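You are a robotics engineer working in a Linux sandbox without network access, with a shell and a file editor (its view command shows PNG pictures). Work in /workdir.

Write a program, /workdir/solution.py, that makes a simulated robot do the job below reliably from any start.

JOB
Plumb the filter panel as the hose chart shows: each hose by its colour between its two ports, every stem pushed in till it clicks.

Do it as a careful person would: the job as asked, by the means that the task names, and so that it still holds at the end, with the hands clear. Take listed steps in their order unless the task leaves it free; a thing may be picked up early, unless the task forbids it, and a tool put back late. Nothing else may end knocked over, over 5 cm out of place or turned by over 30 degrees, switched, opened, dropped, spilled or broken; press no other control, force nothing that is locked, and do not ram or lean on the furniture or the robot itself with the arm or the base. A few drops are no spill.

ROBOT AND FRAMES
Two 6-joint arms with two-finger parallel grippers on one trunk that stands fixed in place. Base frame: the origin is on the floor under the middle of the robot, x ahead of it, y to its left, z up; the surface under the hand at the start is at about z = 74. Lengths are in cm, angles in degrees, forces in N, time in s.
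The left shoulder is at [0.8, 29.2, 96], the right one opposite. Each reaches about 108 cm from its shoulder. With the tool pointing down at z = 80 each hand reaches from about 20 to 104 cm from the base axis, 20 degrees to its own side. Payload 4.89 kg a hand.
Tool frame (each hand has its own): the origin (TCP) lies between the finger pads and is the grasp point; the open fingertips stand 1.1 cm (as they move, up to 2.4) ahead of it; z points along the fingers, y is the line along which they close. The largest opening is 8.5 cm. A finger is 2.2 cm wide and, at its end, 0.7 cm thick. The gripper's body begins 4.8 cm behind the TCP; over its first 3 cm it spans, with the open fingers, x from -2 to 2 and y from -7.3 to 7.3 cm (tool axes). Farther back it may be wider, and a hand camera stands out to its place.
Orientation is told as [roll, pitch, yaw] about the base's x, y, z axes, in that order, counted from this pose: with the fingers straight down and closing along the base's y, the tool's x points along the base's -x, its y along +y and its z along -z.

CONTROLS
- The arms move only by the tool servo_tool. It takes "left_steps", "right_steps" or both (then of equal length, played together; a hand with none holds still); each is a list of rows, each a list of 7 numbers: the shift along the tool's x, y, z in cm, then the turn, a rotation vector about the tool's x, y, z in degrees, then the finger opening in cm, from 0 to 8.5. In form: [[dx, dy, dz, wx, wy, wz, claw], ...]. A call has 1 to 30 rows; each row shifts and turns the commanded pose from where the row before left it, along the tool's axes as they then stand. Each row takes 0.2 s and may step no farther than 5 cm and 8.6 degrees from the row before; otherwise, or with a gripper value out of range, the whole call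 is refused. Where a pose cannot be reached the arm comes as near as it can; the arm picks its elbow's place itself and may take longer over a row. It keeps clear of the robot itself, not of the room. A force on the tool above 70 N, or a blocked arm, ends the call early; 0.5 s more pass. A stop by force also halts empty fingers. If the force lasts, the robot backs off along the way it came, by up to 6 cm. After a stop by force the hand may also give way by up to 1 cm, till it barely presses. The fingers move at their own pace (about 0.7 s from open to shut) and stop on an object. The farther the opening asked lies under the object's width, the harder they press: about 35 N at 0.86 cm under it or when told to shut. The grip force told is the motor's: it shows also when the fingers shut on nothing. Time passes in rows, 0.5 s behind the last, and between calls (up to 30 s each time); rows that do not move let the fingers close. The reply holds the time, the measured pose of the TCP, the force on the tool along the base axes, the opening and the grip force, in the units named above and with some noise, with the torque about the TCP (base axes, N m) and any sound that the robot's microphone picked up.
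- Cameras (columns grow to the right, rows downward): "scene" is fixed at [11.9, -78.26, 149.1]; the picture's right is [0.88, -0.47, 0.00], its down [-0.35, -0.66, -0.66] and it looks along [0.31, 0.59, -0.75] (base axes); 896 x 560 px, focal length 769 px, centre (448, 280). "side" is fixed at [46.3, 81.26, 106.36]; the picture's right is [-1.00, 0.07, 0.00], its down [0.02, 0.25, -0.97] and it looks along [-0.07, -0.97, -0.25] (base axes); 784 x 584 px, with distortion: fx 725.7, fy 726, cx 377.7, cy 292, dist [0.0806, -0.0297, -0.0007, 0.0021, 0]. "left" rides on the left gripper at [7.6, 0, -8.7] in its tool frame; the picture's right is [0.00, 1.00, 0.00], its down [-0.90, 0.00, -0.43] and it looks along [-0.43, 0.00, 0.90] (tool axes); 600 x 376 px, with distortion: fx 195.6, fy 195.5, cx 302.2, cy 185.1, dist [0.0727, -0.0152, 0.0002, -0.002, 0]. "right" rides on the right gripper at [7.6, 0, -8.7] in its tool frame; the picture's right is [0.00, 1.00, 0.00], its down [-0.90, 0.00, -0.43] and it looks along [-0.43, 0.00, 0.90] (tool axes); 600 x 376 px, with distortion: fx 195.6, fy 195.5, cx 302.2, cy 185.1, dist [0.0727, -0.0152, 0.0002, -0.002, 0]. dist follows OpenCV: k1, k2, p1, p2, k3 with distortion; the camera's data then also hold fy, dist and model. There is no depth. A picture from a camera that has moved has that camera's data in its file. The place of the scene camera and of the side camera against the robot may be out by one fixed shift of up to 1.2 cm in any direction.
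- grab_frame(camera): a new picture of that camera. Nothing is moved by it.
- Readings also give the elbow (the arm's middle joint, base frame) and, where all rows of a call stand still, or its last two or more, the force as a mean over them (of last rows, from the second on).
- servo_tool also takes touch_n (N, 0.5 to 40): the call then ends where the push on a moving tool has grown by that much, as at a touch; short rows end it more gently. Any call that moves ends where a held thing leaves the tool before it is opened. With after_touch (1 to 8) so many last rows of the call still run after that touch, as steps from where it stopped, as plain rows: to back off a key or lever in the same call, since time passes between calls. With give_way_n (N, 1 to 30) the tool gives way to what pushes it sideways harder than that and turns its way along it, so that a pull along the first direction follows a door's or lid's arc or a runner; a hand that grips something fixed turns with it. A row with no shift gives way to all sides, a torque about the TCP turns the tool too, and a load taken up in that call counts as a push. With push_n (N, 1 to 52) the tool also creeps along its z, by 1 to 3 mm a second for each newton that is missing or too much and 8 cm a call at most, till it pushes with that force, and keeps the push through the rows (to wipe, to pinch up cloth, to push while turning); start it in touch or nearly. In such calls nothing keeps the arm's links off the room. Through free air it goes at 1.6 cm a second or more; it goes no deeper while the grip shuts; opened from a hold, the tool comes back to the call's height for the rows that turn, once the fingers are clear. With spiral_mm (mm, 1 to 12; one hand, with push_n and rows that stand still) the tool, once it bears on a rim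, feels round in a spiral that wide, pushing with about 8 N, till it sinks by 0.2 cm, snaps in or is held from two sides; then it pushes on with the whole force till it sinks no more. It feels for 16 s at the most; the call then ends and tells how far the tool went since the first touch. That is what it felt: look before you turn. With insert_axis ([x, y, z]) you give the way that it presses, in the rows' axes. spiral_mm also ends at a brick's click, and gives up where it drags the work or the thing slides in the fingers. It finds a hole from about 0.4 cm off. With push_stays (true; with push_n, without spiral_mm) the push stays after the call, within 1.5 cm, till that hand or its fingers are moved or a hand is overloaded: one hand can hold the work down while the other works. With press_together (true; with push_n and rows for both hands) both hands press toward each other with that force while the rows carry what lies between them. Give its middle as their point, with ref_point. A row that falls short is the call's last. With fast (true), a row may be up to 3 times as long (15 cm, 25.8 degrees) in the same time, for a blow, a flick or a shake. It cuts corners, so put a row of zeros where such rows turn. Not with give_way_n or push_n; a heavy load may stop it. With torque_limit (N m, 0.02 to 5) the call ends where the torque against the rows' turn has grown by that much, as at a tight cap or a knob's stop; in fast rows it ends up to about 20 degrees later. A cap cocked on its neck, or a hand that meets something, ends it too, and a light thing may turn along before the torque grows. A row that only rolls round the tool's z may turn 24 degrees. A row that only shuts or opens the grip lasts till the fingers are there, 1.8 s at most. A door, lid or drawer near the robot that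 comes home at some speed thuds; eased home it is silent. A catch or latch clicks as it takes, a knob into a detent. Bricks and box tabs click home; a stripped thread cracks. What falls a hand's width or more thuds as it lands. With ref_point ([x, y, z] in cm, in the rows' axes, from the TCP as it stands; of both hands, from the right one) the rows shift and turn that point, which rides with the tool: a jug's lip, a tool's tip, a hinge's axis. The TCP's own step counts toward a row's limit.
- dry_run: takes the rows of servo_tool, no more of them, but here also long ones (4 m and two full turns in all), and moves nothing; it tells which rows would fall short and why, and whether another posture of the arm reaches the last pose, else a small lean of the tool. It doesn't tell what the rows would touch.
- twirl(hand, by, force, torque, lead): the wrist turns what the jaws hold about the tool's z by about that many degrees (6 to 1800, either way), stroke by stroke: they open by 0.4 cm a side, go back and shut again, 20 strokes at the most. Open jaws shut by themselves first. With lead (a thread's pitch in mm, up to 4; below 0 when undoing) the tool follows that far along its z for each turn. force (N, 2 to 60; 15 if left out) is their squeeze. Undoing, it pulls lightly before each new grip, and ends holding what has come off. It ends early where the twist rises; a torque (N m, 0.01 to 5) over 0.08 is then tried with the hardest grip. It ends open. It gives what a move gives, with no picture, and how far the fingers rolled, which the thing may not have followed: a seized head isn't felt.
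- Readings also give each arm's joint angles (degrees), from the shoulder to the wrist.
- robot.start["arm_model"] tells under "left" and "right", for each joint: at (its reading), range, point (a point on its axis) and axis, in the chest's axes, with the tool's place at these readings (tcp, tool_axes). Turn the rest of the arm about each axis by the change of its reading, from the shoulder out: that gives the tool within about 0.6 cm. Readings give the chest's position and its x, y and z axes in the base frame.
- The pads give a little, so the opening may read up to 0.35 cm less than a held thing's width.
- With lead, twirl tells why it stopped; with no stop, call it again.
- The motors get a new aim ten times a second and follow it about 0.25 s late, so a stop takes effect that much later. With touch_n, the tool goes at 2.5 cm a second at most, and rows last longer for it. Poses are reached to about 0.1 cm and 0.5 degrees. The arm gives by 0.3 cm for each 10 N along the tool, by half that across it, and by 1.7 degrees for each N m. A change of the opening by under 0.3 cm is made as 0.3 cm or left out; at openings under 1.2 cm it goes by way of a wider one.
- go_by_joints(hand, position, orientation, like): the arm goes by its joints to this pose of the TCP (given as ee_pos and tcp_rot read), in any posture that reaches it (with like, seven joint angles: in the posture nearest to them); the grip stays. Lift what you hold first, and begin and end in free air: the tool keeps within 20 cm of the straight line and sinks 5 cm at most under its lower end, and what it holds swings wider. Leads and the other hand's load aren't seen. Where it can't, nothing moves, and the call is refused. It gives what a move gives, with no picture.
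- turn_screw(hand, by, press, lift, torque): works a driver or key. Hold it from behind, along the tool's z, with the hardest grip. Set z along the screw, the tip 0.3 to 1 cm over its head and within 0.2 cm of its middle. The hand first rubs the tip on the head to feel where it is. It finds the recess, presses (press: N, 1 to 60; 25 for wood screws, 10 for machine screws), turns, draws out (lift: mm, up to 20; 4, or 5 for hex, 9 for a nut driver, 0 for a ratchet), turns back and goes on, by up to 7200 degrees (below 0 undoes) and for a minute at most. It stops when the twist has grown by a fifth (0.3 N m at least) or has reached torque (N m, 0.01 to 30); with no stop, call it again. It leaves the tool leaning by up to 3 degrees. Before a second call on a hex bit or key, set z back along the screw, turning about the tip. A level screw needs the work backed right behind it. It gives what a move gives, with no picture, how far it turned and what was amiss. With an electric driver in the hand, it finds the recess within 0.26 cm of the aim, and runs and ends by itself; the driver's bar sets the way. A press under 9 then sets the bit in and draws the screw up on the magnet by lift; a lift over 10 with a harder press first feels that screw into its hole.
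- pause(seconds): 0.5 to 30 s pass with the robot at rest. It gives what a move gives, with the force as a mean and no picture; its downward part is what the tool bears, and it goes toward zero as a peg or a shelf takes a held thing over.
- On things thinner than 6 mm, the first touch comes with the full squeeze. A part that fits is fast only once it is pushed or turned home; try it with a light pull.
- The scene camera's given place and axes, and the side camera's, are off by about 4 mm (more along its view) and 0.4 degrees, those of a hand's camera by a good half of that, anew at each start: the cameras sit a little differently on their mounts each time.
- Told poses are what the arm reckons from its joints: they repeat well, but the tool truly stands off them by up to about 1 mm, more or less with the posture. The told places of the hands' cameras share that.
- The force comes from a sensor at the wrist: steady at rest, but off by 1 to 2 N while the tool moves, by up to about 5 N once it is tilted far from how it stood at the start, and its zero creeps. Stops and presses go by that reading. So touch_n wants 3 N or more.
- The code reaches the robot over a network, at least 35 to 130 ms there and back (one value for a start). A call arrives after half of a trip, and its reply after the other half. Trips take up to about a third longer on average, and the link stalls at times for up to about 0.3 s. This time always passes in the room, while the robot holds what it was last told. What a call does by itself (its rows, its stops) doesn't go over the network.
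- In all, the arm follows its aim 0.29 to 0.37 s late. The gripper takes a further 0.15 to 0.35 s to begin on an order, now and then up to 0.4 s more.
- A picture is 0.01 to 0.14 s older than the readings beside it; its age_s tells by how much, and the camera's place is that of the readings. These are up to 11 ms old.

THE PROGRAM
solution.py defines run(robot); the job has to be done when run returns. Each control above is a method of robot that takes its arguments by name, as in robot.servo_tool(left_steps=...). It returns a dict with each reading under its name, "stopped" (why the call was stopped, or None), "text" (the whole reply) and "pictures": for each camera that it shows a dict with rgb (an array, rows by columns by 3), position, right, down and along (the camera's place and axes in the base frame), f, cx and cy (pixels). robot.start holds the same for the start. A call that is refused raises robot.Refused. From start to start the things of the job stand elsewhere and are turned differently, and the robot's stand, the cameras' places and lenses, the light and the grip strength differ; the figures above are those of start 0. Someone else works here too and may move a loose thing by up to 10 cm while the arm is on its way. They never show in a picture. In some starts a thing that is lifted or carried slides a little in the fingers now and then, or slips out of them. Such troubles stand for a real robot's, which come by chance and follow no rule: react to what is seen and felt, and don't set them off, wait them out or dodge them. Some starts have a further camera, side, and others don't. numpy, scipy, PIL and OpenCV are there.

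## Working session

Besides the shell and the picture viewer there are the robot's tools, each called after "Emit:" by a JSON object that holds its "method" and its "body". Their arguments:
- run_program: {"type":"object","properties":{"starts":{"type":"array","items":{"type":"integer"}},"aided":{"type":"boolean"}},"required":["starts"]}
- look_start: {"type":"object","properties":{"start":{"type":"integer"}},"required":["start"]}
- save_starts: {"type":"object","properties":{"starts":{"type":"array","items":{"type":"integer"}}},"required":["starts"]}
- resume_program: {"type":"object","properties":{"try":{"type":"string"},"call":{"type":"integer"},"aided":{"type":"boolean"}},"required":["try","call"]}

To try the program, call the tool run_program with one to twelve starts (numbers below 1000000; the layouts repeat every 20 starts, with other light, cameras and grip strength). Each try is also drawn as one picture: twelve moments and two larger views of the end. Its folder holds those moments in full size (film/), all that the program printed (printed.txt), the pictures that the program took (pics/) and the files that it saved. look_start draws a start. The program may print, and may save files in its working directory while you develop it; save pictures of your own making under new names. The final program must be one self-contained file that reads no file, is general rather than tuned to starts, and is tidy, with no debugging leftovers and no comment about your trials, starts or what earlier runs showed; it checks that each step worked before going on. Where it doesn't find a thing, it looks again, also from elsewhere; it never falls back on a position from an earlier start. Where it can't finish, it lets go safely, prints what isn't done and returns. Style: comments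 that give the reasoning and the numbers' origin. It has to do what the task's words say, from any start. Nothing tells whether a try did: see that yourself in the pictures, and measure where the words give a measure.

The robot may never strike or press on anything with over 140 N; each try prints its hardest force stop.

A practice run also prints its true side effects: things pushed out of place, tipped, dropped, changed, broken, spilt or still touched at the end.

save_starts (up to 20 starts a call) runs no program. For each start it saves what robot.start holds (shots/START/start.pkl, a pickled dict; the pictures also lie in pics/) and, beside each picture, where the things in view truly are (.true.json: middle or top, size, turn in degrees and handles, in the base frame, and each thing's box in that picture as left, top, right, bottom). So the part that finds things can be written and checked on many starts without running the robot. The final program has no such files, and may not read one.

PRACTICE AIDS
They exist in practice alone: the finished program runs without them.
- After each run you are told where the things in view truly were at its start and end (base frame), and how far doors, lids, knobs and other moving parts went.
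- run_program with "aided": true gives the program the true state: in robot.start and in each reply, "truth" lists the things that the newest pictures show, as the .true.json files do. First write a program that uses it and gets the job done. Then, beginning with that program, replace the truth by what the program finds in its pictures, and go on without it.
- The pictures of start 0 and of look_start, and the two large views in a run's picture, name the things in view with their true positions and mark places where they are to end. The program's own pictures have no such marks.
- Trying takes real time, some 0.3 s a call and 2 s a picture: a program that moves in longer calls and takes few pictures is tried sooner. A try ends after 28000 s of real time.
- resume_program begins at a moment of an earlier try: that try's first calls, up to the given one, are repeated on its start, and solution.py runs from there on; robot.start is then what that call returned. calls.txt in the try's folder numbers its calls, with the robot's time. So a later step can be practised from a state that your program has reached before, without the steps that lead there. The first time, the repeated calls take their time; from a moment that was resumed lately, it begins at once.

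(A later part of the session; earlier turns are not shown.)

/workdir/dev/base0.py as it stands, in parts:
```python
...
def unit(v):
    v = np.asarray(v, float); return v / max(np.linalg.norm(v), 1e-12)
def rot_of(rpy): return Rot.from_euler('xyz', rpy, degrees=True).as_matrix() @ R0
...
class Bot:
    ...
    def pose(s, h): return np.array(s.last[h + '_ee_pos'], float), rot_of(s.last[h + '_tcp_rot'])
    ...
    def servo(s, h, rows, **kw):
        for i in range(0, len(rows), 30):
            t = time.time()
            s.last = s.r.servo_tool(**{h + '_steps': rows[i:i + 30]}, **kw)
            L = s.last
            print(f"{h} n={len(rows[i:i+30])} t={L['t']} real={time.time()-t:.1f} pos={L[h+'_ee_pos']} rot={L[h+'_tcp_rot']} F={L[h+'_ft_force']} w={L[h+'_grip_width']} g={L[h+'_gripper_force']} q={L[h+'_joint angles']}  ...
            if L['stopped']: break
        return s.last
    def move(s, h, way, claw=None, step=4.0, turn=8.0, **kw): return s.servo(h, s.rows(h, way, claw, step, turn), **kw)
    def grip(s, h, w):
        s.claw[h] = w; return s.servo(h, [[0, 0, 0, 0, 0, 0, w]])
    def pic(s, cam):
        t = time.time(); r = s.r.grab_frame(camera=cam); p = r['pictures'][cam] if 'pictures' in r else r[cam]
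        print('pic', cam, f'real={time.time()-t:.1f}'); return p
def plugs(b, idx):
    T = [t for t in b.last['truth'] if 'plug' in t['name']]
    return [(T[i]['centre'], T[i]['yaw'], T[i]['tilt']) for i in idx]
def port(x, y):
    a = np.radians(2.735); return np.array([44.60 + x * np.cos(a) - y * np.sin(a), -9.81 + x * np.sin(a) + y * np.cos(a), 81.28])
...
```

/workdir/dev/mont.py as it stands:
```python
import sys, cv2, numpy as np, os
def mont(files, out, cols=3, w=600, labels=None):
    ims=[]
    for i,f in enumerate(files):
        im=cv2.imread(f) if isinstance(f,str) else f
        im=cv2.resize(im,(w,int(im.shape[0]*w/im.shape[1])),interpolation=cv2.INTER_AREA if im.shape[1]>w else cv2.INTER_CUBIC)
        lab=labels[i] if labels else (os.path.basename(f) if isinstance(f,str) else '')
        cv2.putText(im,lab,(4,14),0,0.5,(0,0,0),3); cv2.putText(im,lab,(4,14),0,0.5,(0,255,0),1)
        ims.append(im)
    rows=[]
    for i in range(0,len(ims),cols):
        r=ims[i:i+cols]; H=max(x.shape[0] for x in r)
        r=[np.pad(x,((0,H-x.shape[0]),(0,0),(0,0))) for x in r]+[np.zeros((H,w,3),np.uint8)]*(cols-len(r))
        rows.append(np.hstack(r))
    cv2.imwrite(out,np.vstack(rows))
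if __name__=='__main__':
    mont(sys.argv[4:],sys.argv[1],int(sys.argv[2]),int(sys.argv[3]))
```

View /workdir/v/a.png

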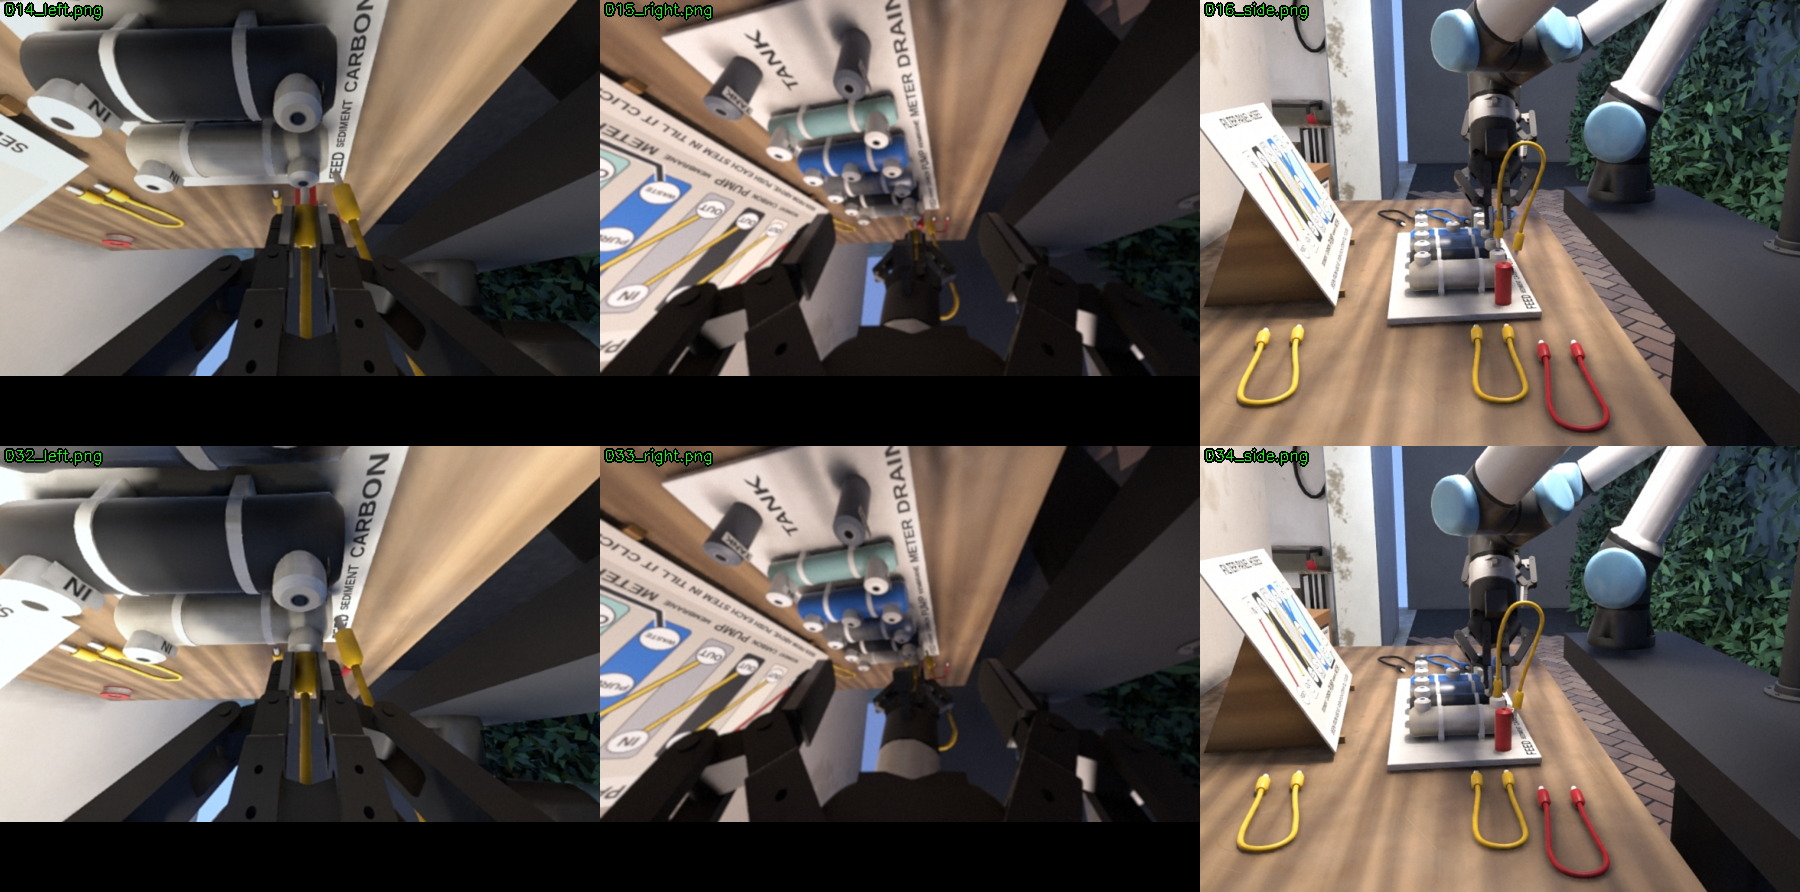

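```bash
cd /workdir/dev && sed -i 's/q={L\[h+._joint angles.\]} stop={L\[.stopped.\]}", \[k for k in L if .sound. in k or k == .pictures.\] )/stop={L['"'"'stopped'"'"']} {L.get('"'"'heard'"'"', '"''"')}")/' base0.py && grep -n "heard" base0.py && cat > e5.py <<'EOF'
def run(robot):
    b = Bot(robot); h = 'left'; b.claw[h] = 0
    tip = np.array([0.9845, -0.019, 4.522]); ax = np.array([0.549, -0.007, 0.836])
    P = port(-5.6, 12) + [0.05, 0, 0]; R2 = rot_of([0, -33.5, 90])
    for off in [(0.15, 0), (0.25, 0), (0.4, 0), (0, 0.15), (0, 0.25), (0, -0.25), (0, 0.4), (0, -0.4)]:
        print('---- offset', off)
        b.move(h, [(P + [*off, 0.4] - R2 @ tip, R2)], step=1)
        r = b.servo(h, [[*(ax * 0.25), 0, 0, 0, 0]] * 7, touch_n=6)
        p, R = b.pose(h); print('tip', (p + R @ tip - P).round(2))
        b.servo(h, [[*(-ax * max(0.2, 0.4 - (p + R @ tip - P)[2]) / 2), 0, 0, 0, 0]] * 2)
    print('---- spiral')
    b.move(h, [(P + [0.3, 0.3, 0.3] - R2 @ tip, R2)], step=1)
    r = b.servo(h, [[0, 0, 0, 0, 0, 0, 0]] * 3, push_n=26, spiral_mm=6, insert_axis=list(ax)); print(r['text'])
    p, R = b.pose(h); print('tip', (p + R @ tip - P).round(2)); robot.grab_frame(camera='left')
    for k in range(8):
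        b.servo(h, [[*(-ax * 0.25), 0, 0, 0, 0]])
    print(plugs(b, [4, 5]))
EOF
cat base0.py e5.py > ../solution.py
```

```text
30:            print(f"{h} n={len(rows[i:i+30])} t={L['t']} real={time.time()-t:.1f} pos={L[h+'_ee_pos']} rot={L[h+'_tcp_rot']} F={L[h+'_ft_force']} w={L[h+'_grip_width']} g={L[h+'_gripper_force']} stop={L['stopped']} {L.get('heard', '')}")
```

Emit:
{"method": "resume_program", "body": {"try": "runs/005_start0", "call": 10, "aided": true}}

```text
start 0: the program ran to its end; ended at 71 s after 35 calls; force stops 0; side effects: ro yellow2 hose b is still touched; picture: runs/006_start0/film.png
truly, at the start (base frame, cm): red hose middle [33.3, 30.3, 74.4]; red hose plug middle [30.8, 21.5, 74.7], turned 4.0 degrees; red hose plug middle [34.8, 21.3, 74.7], turned 173.0 degrees; yellow hose middle [40.6, 25.2, 74.4]; yellow hose plug middle [38.5, 16.3, 74.7], turned 5.0 degrees; yellow hose plug middle [42.5, 16.3, 74.7], turned 174.0 degrees; yellow hose middle [51.3, 30.3, 74.4]; yellow hose plug middle [47.6, 22.0, 74.7], turned -5.0 degrees; yellow hose plug middle [51.5, 21.2, 74.7], turned 163.0 degrees; yellow hose middle [65.6, 23.7, 74.4]; yellow hose plug middle [65.1, 14.5, 74.7], turned 15.0 degrees; yellow hose plug middle [69.0, 15.2, 74.7], turned -176.0 degrees; blue hose middle [32.4, -48.6, 74.4]; blue hose plug middle [32.4, -39.4, 74.7], turned 7.0 degrees; blue hose plug middle [36.3, -40.3, 74.7], turned 139.0 degrees; blue hose middle [47.0, -49.9, 74.4]
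truly, at the end (base frame, cm): red hose middle [33.3, 30.3, 74.4]; red hose plug middle [30.8, 21.5, 74.7], turned 4.0 degrees; red hose plug middle [34.8, 21.3, 74.7], turned 173.0 degrees; yellow hose middle [40.6, 25.2, 74.4]; yellow hose plug middle [38.5, 16.3, 74.7], turned 5.0 degrees; yellow hose plug middle [42.5, 16.3, 74.7], turned 174.0 degrees; yellow hose middle [35.0, 2.2, 90.7]; yellow hose plug middle [35.5, 2.1, 80.6], turned -86.0 degrees; yellow hose plug middle [38.6, 1.8, 83.7], turned -86.0 degrees; yellow hose middle [65.6, 23.7, 74.4]; yellow hose plug middle [65.1, 14.5, 74.7], turned 15.0 degrees; yellow hose plug middle [69.0, 15.2, 74.7], turned -176.0 degrees; blue hose middle [32.4, -48.6, 74.4]; blue hose plug middle [32.4, -39.4, 74.7], turned 7.0 degrees; blue hose plug middle [36.3, -40.3, 74.7], turned 139.0 degrees; blue hose middle [47.0, -49.9, 74.4]
7, 89.9] F=[-0.8, -0.5, 0.3] w=1.43 g=34.9 stop=None 
---- spiral
left n=1 t=55.5 real=1.5 pos=[38.75, 0.56, 85.87] rot=[-0.2, -33.5, 90.1] F=[-0.6, -0.8, 0.9] w=1.43 g=34.4 stop=None 
left n=3 t=62.7 real=9.8 pos=[38.55, 0.22, 83.59] rot=[0.3, -40.1, 90.3] F=[-0.1, -1.0, 3.1] w=1.43 g=34.6 stop=stopped in row 3 (left hand): it sank and bears again, or is held from two sides; the commanded pose is now the measured one snap
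t: 62.7
left_ee_pos: [38.55, 0.22, 83.59]
left_tcp_rot: [0.3, -40.1, 90.3]
left_ft_force: [-0.1, -1.0, 3.1]
left_mean force: [-1.55, -1.42, 11.61]
left_ft_torque: [0.04, 0.0, -0.07]
left_grip_width: 1.43
left_gripper_force: 34.6
left_joint angles: [48.6, 35.4, 0.0, 90.8, 93.6, 114.8, 146.3]
left_elbow: [21.79, 23.11, 130.63]
right_ee_pos: [35.94, -26.04, 92.02]
right_tcp_rot: [-0.4, -35.2, 80.2]
right_ft_force: [-0.5, -1.3, 0.3]
right_mean force: [-0.34, -1.26, 0.33]
right_ft_torque: [0.2, -0.03, -0.04]
right_grip_width: 8.53
right_gripper_force: 0.1
right_joint angles: [-24.5, -27.0, 0.0, 148.4, 111.6, 56.0, -107.6]
right_elbow: [-11.3, -33.39, 133.91]
left joints allow a turn about the tool's z of: [320.0, -30.0]
the left tool went since the first touch: [-0.21, -0.32, -1.98]
chest position: [0.0, 0.0, 96.02]
chest axes: [[1.0, 0.0, 0.0001], [0.0, 1.0, -0.0001], [-0.0001, 0.0001, 1.0]]
heard: snap
stopped in row 3 (left hand): it sank and bears again, or is held from two sides; the commanded pose is now the measured one
tip [ 0.05  0.47 -1.78]
left n=1 t=63.9 real=1.2 pos=[38.56, 0.26, 83.63] rot=[0.5, -39.4, 90.1] F=[-0.6, -1.1, -5.2] w=1.43 g=34.0 stop=None 
left n=1 t=65.0 real=1.2 pos=[38.58, 0.24, 83.85] rot=[0.7, -39.5, 90.1] F=[-1.9, 1.3, -8.0] w=1.43 g=34.3 stop=None 
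left n=1 t=66.0 real=1.2 pos=[38.57, 0.24, 84.32] rot=[0.7, -39.7, 90.1] F=[-3.2, 2.6, -2.4] w=1.43 g=34.9 stop=None 
left n=1 t=67.0 real=1.1 pos=[38.53, 0.21, 84.55] rot=[0.5, -39.7, 90.2] F=[-1.5, 2.2, -2.4] w=1.43 g=34.7 stop=None 
left n=1 t=68.0 real=1.1 pos=[38.58, 0.18, 84.91] rot=[0.7, -39.8, 90.1] F=[-2.7, 2.5, 0.8] w=1.43 g=34.3 stop=None pop
left n=1 t=69.1 real=1.4 pos=[38.56, 0.09, 85.14] rot=[0.5, -39.5, 90.2] F=[-0.6, -0.6, 0.4] w=1.43 g=34.8 stop=None 
left n=1 t=70.1 real=1.2 pos=[38.59, 0.08, 85.39] rot=[0.5, -39.5, 90.2] F=[-1.1, -0.9, 0.4] w=1.43 g=35.0 stop=None 
left n=1 t=71.2 real=1.2 pos=[38.58, 0.01, 85.62] rot=[0.5, -39.5, 90.2] F=[-0.9, -0.4, 0.4] w=1.43 g=34.6 stop=None 
[([35.5, 2.1, 80.6], -86.0, 11), ([38.5, 1.8, 83.7], -86.0, 0)]
```

```bash
cd /workdir/runs/; cd $(ls -d * | tail -1); pwd; cut -c1-400 printed.txt | grep -v "^right_\|^chest"
```

```text
/workdir/runs/006_start0
---- offset (0.15, 0)
left n=1 t=24.4 real=1.1 pos=[38.62, 0.19, 86.07] rot=[-0.1, -33.5, 90.1] F=[-0.6, 0.0, 0.7] w=1.43 g=34.7 stop=None 
left n=7 t=26.1 real=2.1 pos=[38.55, 0.28, 85.32] rot=[0.0, -33.5, 90.1] F=[-0.6, -0.5, 0.9] w=1.43 g=34.2 stop=stopped in row 5 (left hand): the force on the tool changed by as much as was asked; the commanded pose now lies on the row's line, as far along as the tool got 
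tip [ 0.08  0.05 -0.27]
left n=2 t=27.3 real=1.9 pos=[38.66, 0.21, 86.09] rot=[-0.1, -33.5, 90.1] F=[-0.5, -0.4, 0.5] w=1.43 g=34.8 stop=None 
---- offset (0.25, 0)
left n=1 t=28.3 real=1.1 pos=[38.65, 0.23, 85.96] rot=[0.0, -33.5, 90.1] F=[-0.7, -0.6, 0.9] w=1.43 g=35.0 stop=None 
left n=7 t=30.0 real=2.1 pos=[38.56, 0.26, 85.31] rot=[0.0, -33.5, 90.1] F=[-0.8, -0.8, 0.6] w=1.43 g=34.6 stop=stopped in row 5 (left hand): the force on the tool changed by as much as was asked; the commanded pose now lies on the row's line, as far along as the tool got 
tip [ 0.09  0.03 -0.28]
left n=2 t=31.3 real=1.6 pos=[38.68, 0.23, 86.03] rot=[-0.1, -33.5, 90.1] F=[-0.7, -0.4, -0.1] w=1.43 g=34.9 stop=None 
---- offset (0.4, 0)
left n=1 t=32.3 real=1.5 pos=[38.8, 0.26, 85.97] rot=[0.0, -33.5, 90.1] F=[-1.0, -0.4, 1.0] w=1.43 g=35.0 stop=None 
left n=7 t=33.8 real=1.8 pos=[38.81, 0.26, 85.59] rot=[-0.1, -33.6, 90.1] F=[-0.5, -1.1, 2.6] w=1.43 g=34.7 stop=stopped in row 5 (left hand): the force on the tool changed by as much as was asked; the commanded pose now lies on the row's line, as far along as the tool got 
tip [ 0.35  0.03 -0.  ]
left n=2 t=35.1 real=1.5 pos=[38.87, 0.22, 85.98] rot=[0.0, -33.5, 90.1] F=[-0.7, -0.4, 0.8] w=1.43 g=35.1 stop=None 
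---- offset (0, 0.15)
left n=1 t=36.1 real=1.4 pos=[38.44, 0.43, 85.99] rot=[0.0, -33.5, 89.6] F=[-0.2, -0.6, 0.5] w=1.43 g=34.9 stop=None 
left n=7 t=37.8 real=2.2 pos=[38.52, 0.34, 85.34] rot=[-0.1, -33.4, 89.6] F=[0.0, -0.9, 0.4] w=1.43 g=34.9 stop=stopped in row 5 (left hand): the force on the tool changed by as much as was asked; the commanded pose now lies on the row's line, as far along as the tool got 
tip [ 0.07  0.1  -0.26]
left n=2 t=39.0 real=2.0 pos=[38.42, 0.41, 86.06] rot=[-0.1, -33.5, 89.6] F=[-1.0, -0.5, 0.8] w=1.43 g=34.6 stop=None 
---- offset (0, 0.25)
left n=1 t=40.0 real=1.2 pos=[38.47, 0.51, 85.94] rot=[-0.1, -33.5, 90.1] F=[-1.0, -0.2, 0.9] w=1.43 g=34.7 stop=None 
left n=7 t=41.8 real=2.0 pos=[38.5, 0.44, 85.37] rot=[-0.1, -33.5, 90.1] F=[-0.4, -0.3, 0.8] w=1.43 g=35.2 stop=stopped in row 5 (left hand): the force on the tool changed by as much as was asked; the commanded pose now lies on the row's line, as far along as the tool got 
tip [ 0.04  0.21 -0.22]
left n=2 t=43.0 real=1.5 pos=[38.47, 0.46, 85.97] rot=[-0.1, -33.5, 90.1] F=[-0.4, -0.3, 0.9] w=1.43 g=35.2 stop=None 
---- offset (0, -0.25)
left n=1 t=44.0 real=1.5 pos=[38.45, -0.0, 86.0] rot=[-0.1, -33.5, 90.1] F=[-0.5, -0.4, 0.5] w=1.43 g=34.9 stop=None 
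left n=7 t=45.6 real=1.7 pos=[38.45, 0.01, 85.6] rot=[-0.1, -33.6, 90.1] F=[-0.1, -0.6, 2.1] w=1.43 g=34.4 stop=stopped in row 4 (left hand): the force on the tool changed by as much as was asked; the commanded pose now lies on the row's line, as far along as the tool got 
tip [-0.01 -0.22  0.01]
left n=2 t=46.8 real=1.3 pos=[38.44, 0.02, 85.95] rot=[-0.1, -33.5, 90.1] F=[-0.7, -0.3, 0.6] w=1.43 g=34.5 stop=None 
---- offset (0, 0.4)
left n=1 t=47.9 real=1.2 pos=[38.46, 0.61, 86.01] rot=[-0.1, -33.5, 90.1] F=[-0.9, -0.9, 0.9] w=1.43 g=35.2 stop=None 
left n=7 t=49.4 real=2.1 pos=[38.49, 0.63, 85.49] rot=[-0.1, -33.5, 90.1] F=[-0.6, -1.0, 0.5] w=1.43 g=34.3 stop=stopped in row 5 (left hand): the force on the tool changed by as much as was asked; the commanded pose now lies on the row's line, as far along as the tool got 
tip [ 0.03  0.4  -0.1 ]
left n=2 t=50.7 real=1.8 pos=[38.47, 0.66, 85.97] rot=[-0.1, -33.5, 90.1] F=[-0.4, -0.6, 0.4] w=1.43 g=34.7 stop=None 
---- offset (0, -0.4)
left n=1 t=51.7 real=1.2 pos=[38.43, -0.2, 86.05] rot=[0.3, -33.7, 89.9] F=[-0.7, -0.1, 0.5] w=1.43 g=34.8 stop=None 
left n=7 t=53.3 real=2.1 pos=[38.48, -0.21, 85.58] rot=[0.4, -33.7, 89.9] F=[-0.5, 0.1, 2.2] w=1.43 g=34.4 stop=stopped in row 5 (left hand): the force on the tool changed by as much as was asked; the commanded pose now lies on the row's line, as far along as the tool got 
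tip [-0.01 -0.43 -0.01]
left n=2 t=54.5 real=1.4 pos=[38.46, -0.21, 85.98] rot=[0.4, -33.7, 89.9] F=[-0.8, -0.5, 0.3] w=1.43 g=34.9 stop=None 
---- spiral
left n=1 t=55.5 real=1.5 pos=[38.75, 0.56, 85.87] rot=[-0.2, -33.5, 90.1] F=[-0.6, -0.8, 0.9] w=1.43 g=34.4 stop=None 
left n=3 t=62.7 real=9.8 pos=[38.55, 0.22, 83.59] rot=[0.3, -40.1, 90.3] F=[-0.1, -1.0, 3.1] w=1.43 g=34.6 stop=stopped in row 3 (left hand): it sank and bears again, or is held from two sides; the commanded pose is now the measured one snap
t: 62.7
left_ee_pos: [38.55, 0.22, 83.59]
left_tcp_rot: [0.3, -40.1, 90.3]
left_ft_force: [-0.1, -1.0, 3.1]
left_mean force: [-1.55, -1.42, 11.61]
left_ft_torque: [0.04, 0.0, -0.07]
left_grip_width: 1.43
left_gripper_force: 34.6
left_joint angles: [48.6, 35.4, 0.0, 90.8, 93.6, 114.8, 146.3]
left_elbow: [21.79, 23.11, 130.63]
left joints allow a turn about the tool's z of: [320.0, -30.0]
the left tool went since the first touch: [-0.21, -0.32, -1.98]
heard: snap
stopped in row 3 (left hand): it sank and bears again, or is held from two sides; the commanded pose is now the measured one
tip [ 0.05  0.47 -1.78]
left n=1 t=63.9 real=1.2 pos=[38.56, 0.26, 83.63] rot=[0.5, -39.4, 90.1] F=[-0.6, -1.1, -5.2] w=1.43 g=34.0 stop=None 
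left n=1 t=65.0 real=1.2 pos=[38.58, 0.24, 83.85] rot=[0.7, -39.5, 90.1] F=[-1.9, 1.3, -8.0] w=1.43 g=34.3 stop=None 
left n=1 t=66.0 real=1.2 pos=[38.57, 0.24, 84.32] rot=[0.7, -39.7, 90.1] F=[-3.2, 2.6, -2.4] w=1.43 g=34.9 stop=None 
left n=1 t=67.0 real=1.1 pos=[38.53, 0.21, 84.55] rot=[0.5, -39.7, 90.2] F=[-1.5, 2.2, -2.4] w=1.43 g=34.7 stop=None 
left n=1 t=68.0 real=1.1 pos=[38.58, 0.18, 84.91] rot=[0.7, -39.8, 90.1] F=[-2.7, 2.5, 0.8] w=1.43 g=34.3 stop=None pop
left n=1 t=69.1 real=1.4 pos=[38.56, 0.09, 85.14] rot=[0.5, -39.5, 90.2] F=[-0.6, -0.6, 0.4] w=1.43 g=34.8 stop=None 
left n=1 t=70.1 real=1.2 pos=[38.59, 0.08, 85.39] rot=[0.5, -39.5, 90.2] F=[-1.1, -0.9, 0.4] w=1.43 g=35.0 stop=None 
left n=1 t=71.2 real=1.2 pos=[38.58, 0.01, 85.62] rot=[0.5, -39.5, 90.2] F=[-0.9, -0.4, 0.4] w=1.43 g=34.6 stop=None 
[([35.5, 2.1, 80.6], -86.0, 11), ([38.5, 1.8, 83.7], -86.0, 0)]
```

```bash
cd /workdir/dev && cat > e6.py <<'EOF'
def axis_of(t):
    y, k = np.radians(t['yaw']), np.radians(t['tilt']); return y, k
def run(robot):
    b = Bot(robot); h = 'left'; b.claw[h] = 0
    ax = np.array([0.549, -0.007, 0.836])
    b.move('right', [([45, -45, 105], rot_of([0, 0, 0]))])
    p, R = b.pose(h)
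    b.grip(h, 3.0)
    b.move(h, [(p + U * 2, R), (p + U * 4 + [0, -7, 0], R)], step=2)
    b.pic('left'); b.pic('side'); print(plugs(b, [4, 5]))
    Rg = rot_of([0, -33, 0])
    b.move(h, [(p + [-12, -6, 5], rot_of([0, -33, 45])), (p + [-10, 1.7, 3], Rg)])
    b.pic('left'); b.pic('side'); print(plugs(b, [4, 5]))
    c = np.array(plugs(b, [4])[0][0])
    tip = np.array([0.9845, 0, 4.522]); a = unit([-0.19, 0, -1]); Rg = rot_of([0, -22, 0]); print(Rg @ ax, a)
    g = c + a * 2.1 - Rg @ tip
    b.move(h, [(g - Rg[:, 2] * 4, Rg), (g, Rg)], step=1.5)
    b.pic('left'); b.pic('side'); print(plugs(b, [4, 5]))
    b.grip(h, 0)
    b.pic('left'); print(plugs(b, [4, 5]))
    R2 = rot_of([0, -33, 0]); P = port(5.6, 6) + [0.05, 0.05, 0]
    R3 = rot_of([0, -33, 90])
    b.move(h, [(port(-9, 12) + U * 2 - R2 @ tip, R2), (port(-7, 6) + U * 2 - rot_of([0, -33, 45]) @ tip, rot_of([0, -33, 45]))], step=2)
    b.pic('side'); b.pic('scene')
    b.move(h, [(port(0, 4) + U * 2 - R3 @ tip, R3), (P + U * 0.5 - R3 @ tip, R3)], step=2)
    b.pic('side'); b.pic('scene'); b.pic('left'); print(plugs(b, [4, 5]), P)
    r = b.servo(h, [[0, 0, 0, 0, 0, 0, 0]] * 3, push_n=26, spiral_mm=6, insert_axis=list(ax), ref_point=list(tip)); print(r['text'][-300:])
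    b.pic('left');  print(plugs(b, [4, 5]), P)
    p, R = b.pose(h)
    b.grip(h, 3.0)
    b.move(h, [(p + U * 2, R), (p + U * 4 + [0, -7, 0], R), (p + U * 20 + [0, -10, 0], R)], step=2)
    b.pic('side'); b.pic('scene'); b.pic('left'); print(plugs(b, [4, 5]), P)
EOF
cat base0.py e6.py > ../solution.py
```

```text
(no output)
```

Emit:
{"method": "resume_program", "body": {"try": "runs/005_start0", "call": 23, "aided": true}}

```text
start 0: the program ran to its end; ended at 66 s after 27 calls; force stops 0; side effects: none; picture: runs/007_start0/film.png
truly, at the start (base frame, cm): red hose middle [33.3, 30.3, 74.4]; red hose plug middle [30.8, 21.5, 74.7], turned 4.0 degrees; red hose plug middle [34.8, 21.3, 74.7], turned 173.0 degrees; yellow hose middle [40.6, 25.2, 74.4]; yellow hose plug middle [38.5, 16.3, 74.7], turned 5.0 degrees; yellow hose plug middle [42.5, 16.3, 74.7], turned 174.0 degrees; yellow hose middle [51.3, 30.3, 74.4]; yellow hose plug middle [47.6, 22.0, 74.7], turned -5.0 degrees; yellow hose plug middle [51.5, 21.2, 74.7], turned 163.0 degrees; yellow hose middle [65.6, 23.7, 74.4]; yellow hose plug middle [65.1, 14.5, 74.7], turned 15.0 degrees; yellow hose plug middle [69.0, 15.2, 74.7], turned -176.0 degrees; blue hose middle [32.4, -48.6, 74.4]; blue hose plug middle [32.4, -39.4, 74.7], turned 7.0 degrees; blue hose plug middle [36.3, -40.3, 74.7], turned 139.0 degrees; blue hose middle [47.0, -49.9, 74.4]
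truly, at the end (base frame, cm): red hose middle [33.3, 30.3, 74.4]; red hose plug middle [30.8, 21.5, 74.7], turned 4.0 degrees; red hose plug middle [34.8, 21.3, 74.7], turned 173.0 degrees; yellow hose middle [40.6, 25.2, 74.4]; yellow hose plug middle [38.5, 16.3, 74.7], turned 5.0 degrees; yellow hose plug middle [42.5, 16.3, 74.7], turned 174.0 degrees; yellow hose middle [35.2, 1.7, 88.1]; yellow hose plug middle [35.5, 2.1, 77.7], turned -82.0 degrees; yellow hose plug middle [38.5, 1.9, 81.7], turned -88.0 degrees; yellow hose middle [65.6, 23.7, 74.4]; yellow hose plug middle [65.1, 14.5, 74.7], turned 15.0 degrees; yellow hose plug middle [69.0, 15.2, 74.7], turned -176.0 degrees; blue hose middle [32.4, -48.6, 74.4]; blue hose plug middle [32.4, -39.4, 74.7], turned 7.0 degrees; blue hose plug middle [36.3, -40.3, 74.7], turned 139.0 degrees; blue hose middle [47.0, -49.9, 74.4]
left n=1 t=39.2 real=1.5 pos=[38.53, 0.26, 84.0] rot=[-0.2, -33.4, 90.0] F=[-0.7, -1.0, 1.1] w=3.0 g=0.0 stop=None 
left n=5 t=41.0 real=1.3 pos=[38.38, -6.72, 87.58] rot=[-0.2, -33.4, 90.0] F=[-0.9, -0.1, 1.0] w=3.0 g=0.1 stop=None 
pic left real=0.6
pic side real=0.9
[([35.5, 2.0, 79.9], -87.0, 11), ([38.5, 1.9, 81.7], -88.0, 1)]
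left n=12 t=44.6 real=1.4 pos=[28.53, 1.94, 87.09] rot=[-0.6, -32.8, 0.5] F=[-0.6, 0.2, 1.2] w=3.0 g=0.0 stop=None 
pic left real=1.1
pic side real=0.8
[([35.5, 2.0, 79.9], -87.0, 11), ([38.5, 1.9, 81.7], -88.0, 1)]
[-0.19585282 -0.007      -0.98078472] [-0.18666065  0.         -0.98242445]
left n=6 t=46.9 real=1.8 pos=[34.31, 2.01, 82.49] rot=[0.5, -22.3, -0.2] F=[-1.6, 0.5, 5.3] w=3.0 g=0.4 stop=None 
pic left real=0.8
pic side real=0.9
[([35.6, 2.3, 77.4], -92.0, 13), ([38.6, 2.0, 81.7], -88.0, 1)]
left n=1 t=48.9 real=2.3 pos=[34.32, 1.99, 82.47] rot=[0.5, -22.5, -0.3] F=[-0.8, 0.6, 4.7] w=0.41 g=34.9 stop=None 
pic left real=0.8
[([35.4, 1.7, 77.4], -88.0, 16), ([38.6, 2.0, 81.7], -88.0, 1)]
left n=9 t=51.6 real=3.6 pos=[36.21, -5.25, 87.6] rot=[0.0, -32.6, 45.1] F=[-1.1, 0.8, 1.3] w=0.32 g=34.8 stop=None 
pic side real=1.1
pic scene real=0.8
left n=10 t=54.8 real=3.9 pos=[50.01, -5.22, 85.99] rot=[0.1, -33.0, 89.9] F=[-1.5, -1.1, 1.2] w=0.24 g=34.9 stop=None 
pic side real=1.0
pic scene real=0.8
pic left real=0.7
[([50.5, -4.9, 81.8], 40.0, 37), ([38.6, 2.0, 81.7], -88.0, 1)] [49.95732134 -3.4996214  81.28      ]
left n=3 t=59.9 real=7.0 pos=[49.92, -5.25, 84.7] rot=[0.1, -33.0, 89.9] F=[-0.6, -0.7, 0.9] w=0.0 g=27.4 stop=stopped in row 3 (left hand): the held thing left the tool; the commanded pose is now the measured one 
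t the tool's z of: [310.0, -30.0]
the left tool went since the first touch: [-0.13, 0.04, -0.53]
chest position: [0.01, -0.01, 96.02]
chest axes: [[1.0, 0.0, 0.0], [0.0, 1.0, 0.0], [0.0, 0.0, 1.0]]
stopped in row 3 (left hand): the held thing left the tool; the commanded pose is now the measured one
pic left real=0.7
[([40.8, 5.2, 78.8], -81.0, 41), ([38.5, 1.9, 81.7], -88.0, 0)] [49.95732134 -3.4996214  81.28      ]
left n=1 t=61.5 real=1.4 pos=[49.94, -5.32, 84.66] rot=[0.1, -33.0, 89.9] F=[-0.5, -0.8, 1.1] w=3.0 g=0.0 stop=None 
left n=15 t=65.3 real=2.1 pos=[49.9, -15.21, 104.63] rot=[0.1, -33.0, 89.9] F=[-0.4, -0.4, 0.9] w=3.0 g=0.1 stop=None 
pic side real=0.9
pic scene real=0.6
pic left real=0.6
[([35.5, 2.1, 77.7], -82.0, 13), ([38.5, 1.9, 81.7], -88.0, 0)] [49.95732134 -3.4996214  81.28      ]
```

```bash
cd /workdir/runs/; cd $(ls -d * | tail -1); pwd; cut -c1-200 printed.txt | grep -v "^right_\|^chest\|^pic"; cd pics; python3 /workdir/dev/mont.py /workdir/v/a.png 4 480 $(ls *.png | tail -n 16)
```

```text
/workdir/runs/007_start0
right n=11 t=37.1 real=3.1 pos=[45.17, -44.97, 104.95] rot=[0.1, 0.3, 0.1] F=[-0.4, 0.1, -0.2] w=8.53 g=0.0 stop=None 
left n=1 t=39.2 real=1.5 pos=[38.53, 0.26, 84.0] rot=[-0.2, -33.4, 90.0] F=[-0.7, -1.0, 1.1] w=3.0 g=0.0 stop=None 
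left n=5 t=41.0 real=1.3 pos=[38.38, -6.72, 87.58] rot=[-0.2, -33.4, 90.0] F=[-0.9, -0.1, 1.0] w=3.0 g=0.1 stop=None 
[([35.5, 2.0, 79.9], -87.0, 11), ([38.5, 1.9, 81.7], -88.0, 1)]
left n=12 t=44.6 real=1.4 pos=[28.53, 1.94, 87.09] rot=[-0.6, -32.8, 0.5] F=[-0.6, 0.2, 1.2] w=3.0 g=0.0 stop=None 
[([35.5, 2.0, 79.9], -87.0, 11), ([38.5, 1.9, 81.7], -88.0, 1)]
[-0.19585282 -0.007      -0.98078472] [-0.18666065  0.         -0.98242445]
left n=6 t=46.9 real=1.8 pos=[34.31, 2.01, 82.49] rot=[0.5, -22.3, -0.2] F=[-1.6, 0.5, 5.3] w=3.0 g=0.4 stop=None 
[([35.6, 2.3, 77.4], -92.0, 13), ([38.6, 2.0, 81.7], -88.0, 1)]
left n=1 t=48.9 real=2.3 pos=[34.32, 1.99, 82.47] rot=[0.5, -22.5, -0.3] F=[-0.8, 0.6, 4.7] w=0.41 g=34.9 stop=None 
[([35.4, 1.7, 77.4], -88.0, 16), ([38.6, 2.0, 81.7], -88.0, 1)]
left n=9 t=51.6 real=3.6 pos=[36.21, -5.25, 87.6] rot=[0.0, -32.6, 45.1] F=[-1.1, 0.8, 1.3] w=0.32 g=34.8 stop=None 
left n=10 t=54.8 real=3.9 pos=[50.01, -5.22, 85.99] rot=[0.1, -33.0, 89.9] F=[-1.5, -1.1, 1.2] w=0.24 g=34.9 stop=None 
[([50.5, -4.9, 81.8], 40.0, 37), ([38.6, 2.0, 81.7], -88.0, 1)] [49.95732134 -3.4996214  81.28      ]
left n=3 t=59.9 real=7.0 pos=[49.92, -5.25, 84.7] rot=[0.1, -33.0, 89.9] F=[-0.6, -0.7, 0.9] w=0.0 g=27.4 stop=stopped in row 3 (left hand): the held thing left the tool; the commanded pose is now the
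t the tool's z of: [310.0, -30.0]
the left tool went since the first touch: [-0.13, 0.04, -0.53]
stopped in row 3 (left hand): the held thing left the tool; the commanded pose is now the measured one
[([40.8, 5.2, 78.8], -81.0, 41), ([38.5, 1.9, 81.7], -88.0, 0)] [49.95732134 -3.4996214  81.28      ]
left n=1 t=61.5 real=1.4 pos=[49.94, -5.32, 84.66] rot=[0.1, -33.0, 89.9] F=[-0.5, -0.8, 1.1] w=3.0 g=0.0 stop=None 
left n=15 t=65.3 real=2.1 pos=[49.9, -15.21, 104.63] rot=[0.1, -33.0, 89.9] F=[-0.4, -0.4, 0.9] w=3.0 g=0.1 stop=None 
[([35.5, 2.1, 77.7], -82.0, 13), ([38.5, 1.9, 81.7], -88.0, 0)] [49.95732134 -3.4996214  81.28      ]
```

View /workdir/v/a.png

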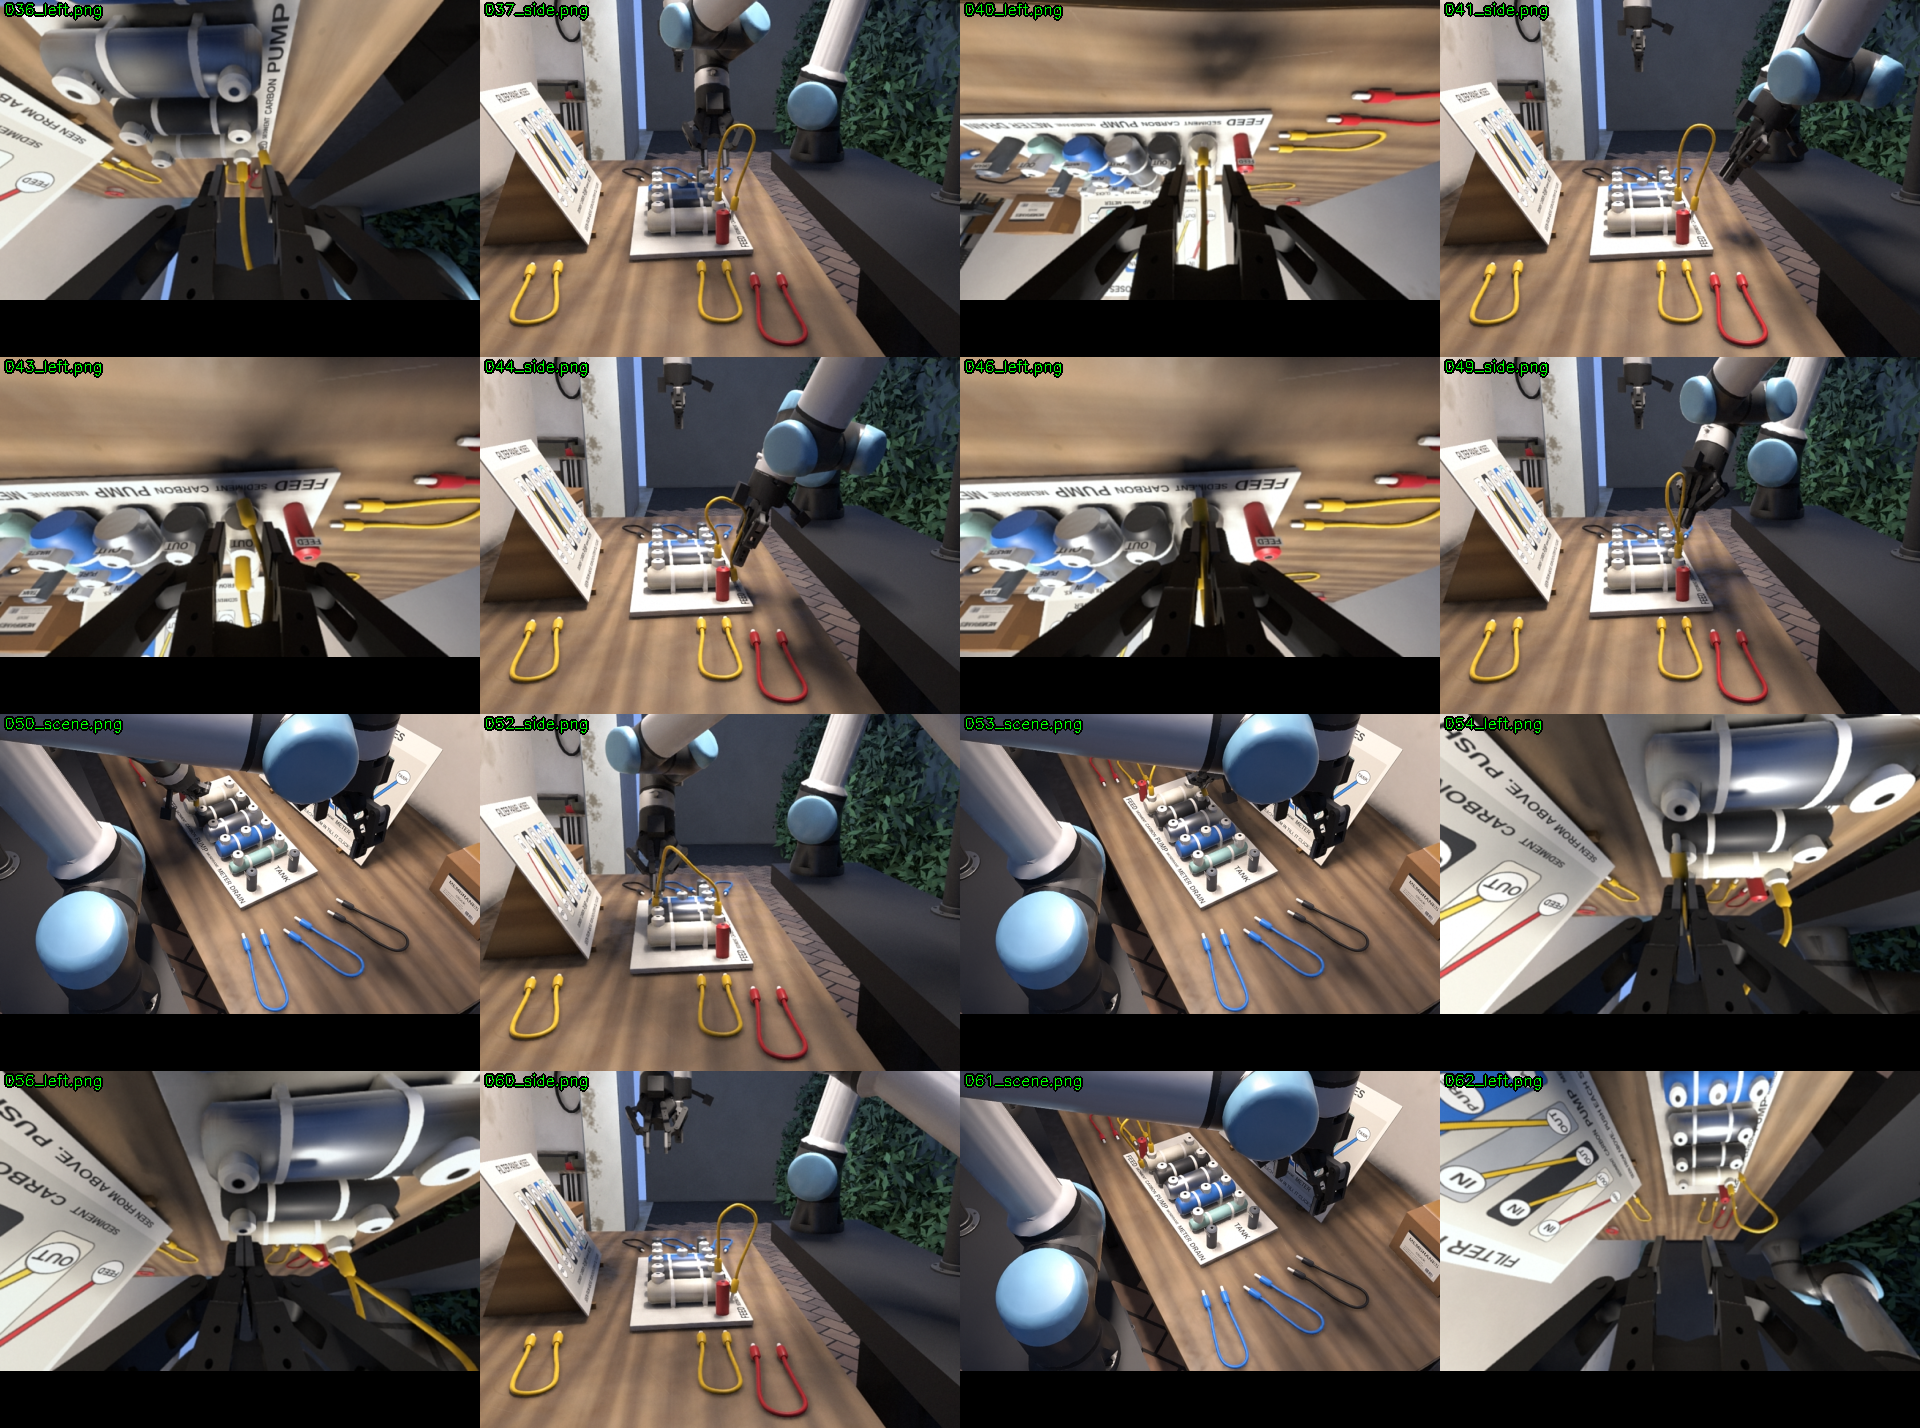

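```bash
cd /workdir/dev && sed -i 's/a = unit(\[-0.19, 0, -1\]); Rg = rot_of(\[0, -22, 0\])/a = unit([0.19, 0, -1]); Rg = rot_of([0, -44, 0])/; s/(p + \[-10, 1.7, 3\], Rg)/(p + [-10, 1.7, 2], rot_of([0, -44, 0]))/' e6.py && cat base0.py e6.py > ../solution.py
```

```text
(no output)
```

Emit:
{"method": "resume_program", "body": {"try": "runs/005_start0", "call": 23, "aided": true}}

```text
start 0: the program ran to its end; ended at 66 s after 27 calls; force stops 0; side effects: none; picture: runs/008_start0/film.png
truly, at the start (base frame, cm): red hose middle [33.3, 30.3, 74.4]; red hose plug middle [30.8, 21.5, 74.7], turned 4.0 degrees; red hose plug middle [34.8, 21.3, 74.7], turned 173.0 degrees; yellow hose middle [40.6, 25.2, 74.4]; yellow hose plug middle [38.5, 16.3, 74.7], turned 5.0 degrees; yellow hose plug middle [42.5, 16.3, 74.7], turned 174.0 degrees; yellow hose middle [51.3, 30.3, 74.4]; yellow hose plug middle [47.6, 22.0, 74.7], turned -5.0 degrees; yellow hose plug middle [51.5, 21.2, 74.7], turned 163.0 degrees; yellow hose middle [65.6, 23.7, 74.4]; yellow hose plug middle [65.1, 14.5, 74.7], turned 15.0 degrees; yellow hose plug middle [69.0, 15.2, 74.7], turned -176.0 degrees; blue hose middle [32.4, -48.6, 74.4]; blue hose plug middle [32.4, -39.4, 74.7], turned 7.0 degrees; blue hose plug middle [36.3, -40.3, 74.7], turned 139.0 degrees; blue hose middle [47.0, -49.9, 74.4]
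truly, at the end (base frame, cm): red hose middle [33.3, 30.3, 74.4]; red hose plug middle [30.8, 21.5, 74.7], turned 4.0 degrees; red hose plug middle [34.8, 21.3, 74.7], turned 173.0 degrees; yellow hose middle [40.6, 25.2, 74.4]; yellow hose plug middle [38.5, 16.3, 74.7], turned 5.0 degrees; yellow hose plug middle [42.5, 16.3, 74.7], turned 174.0 degrees; yellow hose middle [44.9, -0.3, 89.8]; yellow hose plug middle [50.0, -3.5, 81.7], turned 2.0 degrees; yellow hose plug middle [38.6, 1.9, 81.7], turned -87.0 degrees; yellow hose middle [65.6, 23.7, 74.4]; yellow hose plug middle [65.1, 14.5, 74.7], turned 15.0 degrees; yellow hose plug middle [69.0, 15.2, 74.7], turned -176.0 degrees; blue hose middle [32.4, -48.6, 74.4]; blue hose plug middle [32.4, -39.4, 74.7], turned 7.0 degrees; blue hose plug middle [36.3, -40.3, 74.7], turned 139.0 degrees; blue hose middle [47.0, -49.9, 74.4]
s=[38.53, 0.26, 84.0] rot=[-0.2, -33.4, 90.0] F=[-0.7, -1.0, 1.1] w=3.0 g=0.0 stop=None 
left n=5 t=41.0 real=1.3 pos=[38.38, -6.72, 87.58] rot=[-0.2, -33.4, 90.0] F=[-0.9, -0.1, 1.0] w=3.0 g=0.1 stop=None 
pic left real=0.6
pic side real=1.0
[([35.5, 2.0, 79.9], -87.0, 11), ([38.5, 1.9, 81.7], -88.0, 1)]
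left n=12 t=44.6 real=1.4 pos=[28.58, 1.95, 86.06] rot=[-0.2, -44.0, 0.2] F=[-0.7, 0.3, 1.8] w=3.0 g=0.0 stop=None 
pic left real=1.0
pic side real=0.8
[([35.5, 2.0, 79.9], -87.0, 11), ([38.5, 1.9, 81.7], -88.0, 1)]
[ 0.18581685 -0.007      -0.98273552] [ 0.18666065  0.         -0.98242445]
left n=5 t=46.7 real=1.1 pos=[33.44, 2.01, 81.77] rot=[-0.3, -43.9, 0.3] F=[-0.7, 0.8, 2.0] w=3.0 g=0.0 stop=None 
pic left real=0.6
pic side real=0.8
[([35.5, 2.0, 79.9], -87.0, 11), ([38.5, 1.9, 81.7], -88.0, 1)]
left n=1 t=48.7 real=1.3 pos=[33.44, 2.02, 81.77] rot=[-0.3, -43.9, 0.3] F=[-0.5, 0.9, 2.3] w=1.43 g=34.8 stop=None 
pic left real=0.6
[([35.6, 2.0, 79.9], -87.0, 12), ([38.5, 1.9, 81.7], -88.0, 1)]
left n=9 t=51.4 real=3.3 pos=[36.19, -5.36, 87.57] rot=[0.1, -33.0, 45.0] F=[-0.6, 0.7, 1.0] w=1.43 g=34.2 stop=None 
pic side real=1.1
pic scene real=0.7
left n=10 t=54.6 real=3.5 pos=[49.95, -5.18, 86.14] rot=[-0.1, -32.9, 89.8] F=[-1.6, -0.6, 1.0] w=1.43 g=34.9 stop=None 
pic side real=1.0
pic scene real=0.7
pic left real=0.6
[([50.0, -3.5, 83.9], 2.0, 1), ([38.5, 1.9, 81.7], -88.0, 1)] [49.95732134 -3.4996214  81.28      ]
left n=3 t=60.3 real=6.4 pos=[49.95, -5.26, 83.77] rot=[-0.6, -33.5, 90.0] F=[-0.3, -1.2, 2.9] w=1.43 g=34.8 stop=stopped in row 3 (left hand): it sank and bears again, or is held from two sides; the commanded pose is now the measured one snap
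eft tool went since the first touch: [-0.01, 0.0, -1.3]
chest position: [0.01, -0.01, 96.02]
chest axes: [[1.0, 0.0, 0.0001], [0.0, 1.0, 0.0], [-0.0001, 0.0, 1.0]]
heard: snap
stopped in row 3 (left hand): it sank and bears again, or is held from two sides; the commanded pose is now the measured one
pic left real=0.8
[([50.0, -3.5, 81.7], 2.0, 0), ([38.6, 1.9, 81.7], -87.0, 1)] [49.95732134 -3.4996214  81.28      ]
left n=1 t=61.9 real=1.0 pos=[49.95, -5.26, 83.77] rot=[-0.6, -33.5, 90.0] F=[-0.9, -0.6, 1.0] w=3.0 g=0.0 stop=None 
left n=14 t=65.5 real=1.4 pos=[50.03, -15.3, 103.72] rot=[-0.6, -33.4, 90.0] F=[-0.7, -0.4, 1.0] w=3.0 g=0.2 stop=None 
pic side real=1.0
pic scene real=0.6
pic left real=0.5
[([50.0, -3.5, 81.7], 2.0, 0), ([38.6, 1.9, 81.7], -87.0, 1)] [49.95732134 -3.4996214  81.28      ]
```

```bash
cd /workdir/runs/; cd $(ls -d * | tail -1); pwd; cd pics; python3 /workdir/dev/mont.py /workdir/v/a.png 4 450 $(ls *.png | tail -n 14 | sed -n '1p;2p;3p;4p;5p;8p;10p;12p')
```

```text
/workdir/runs/008_start0
```

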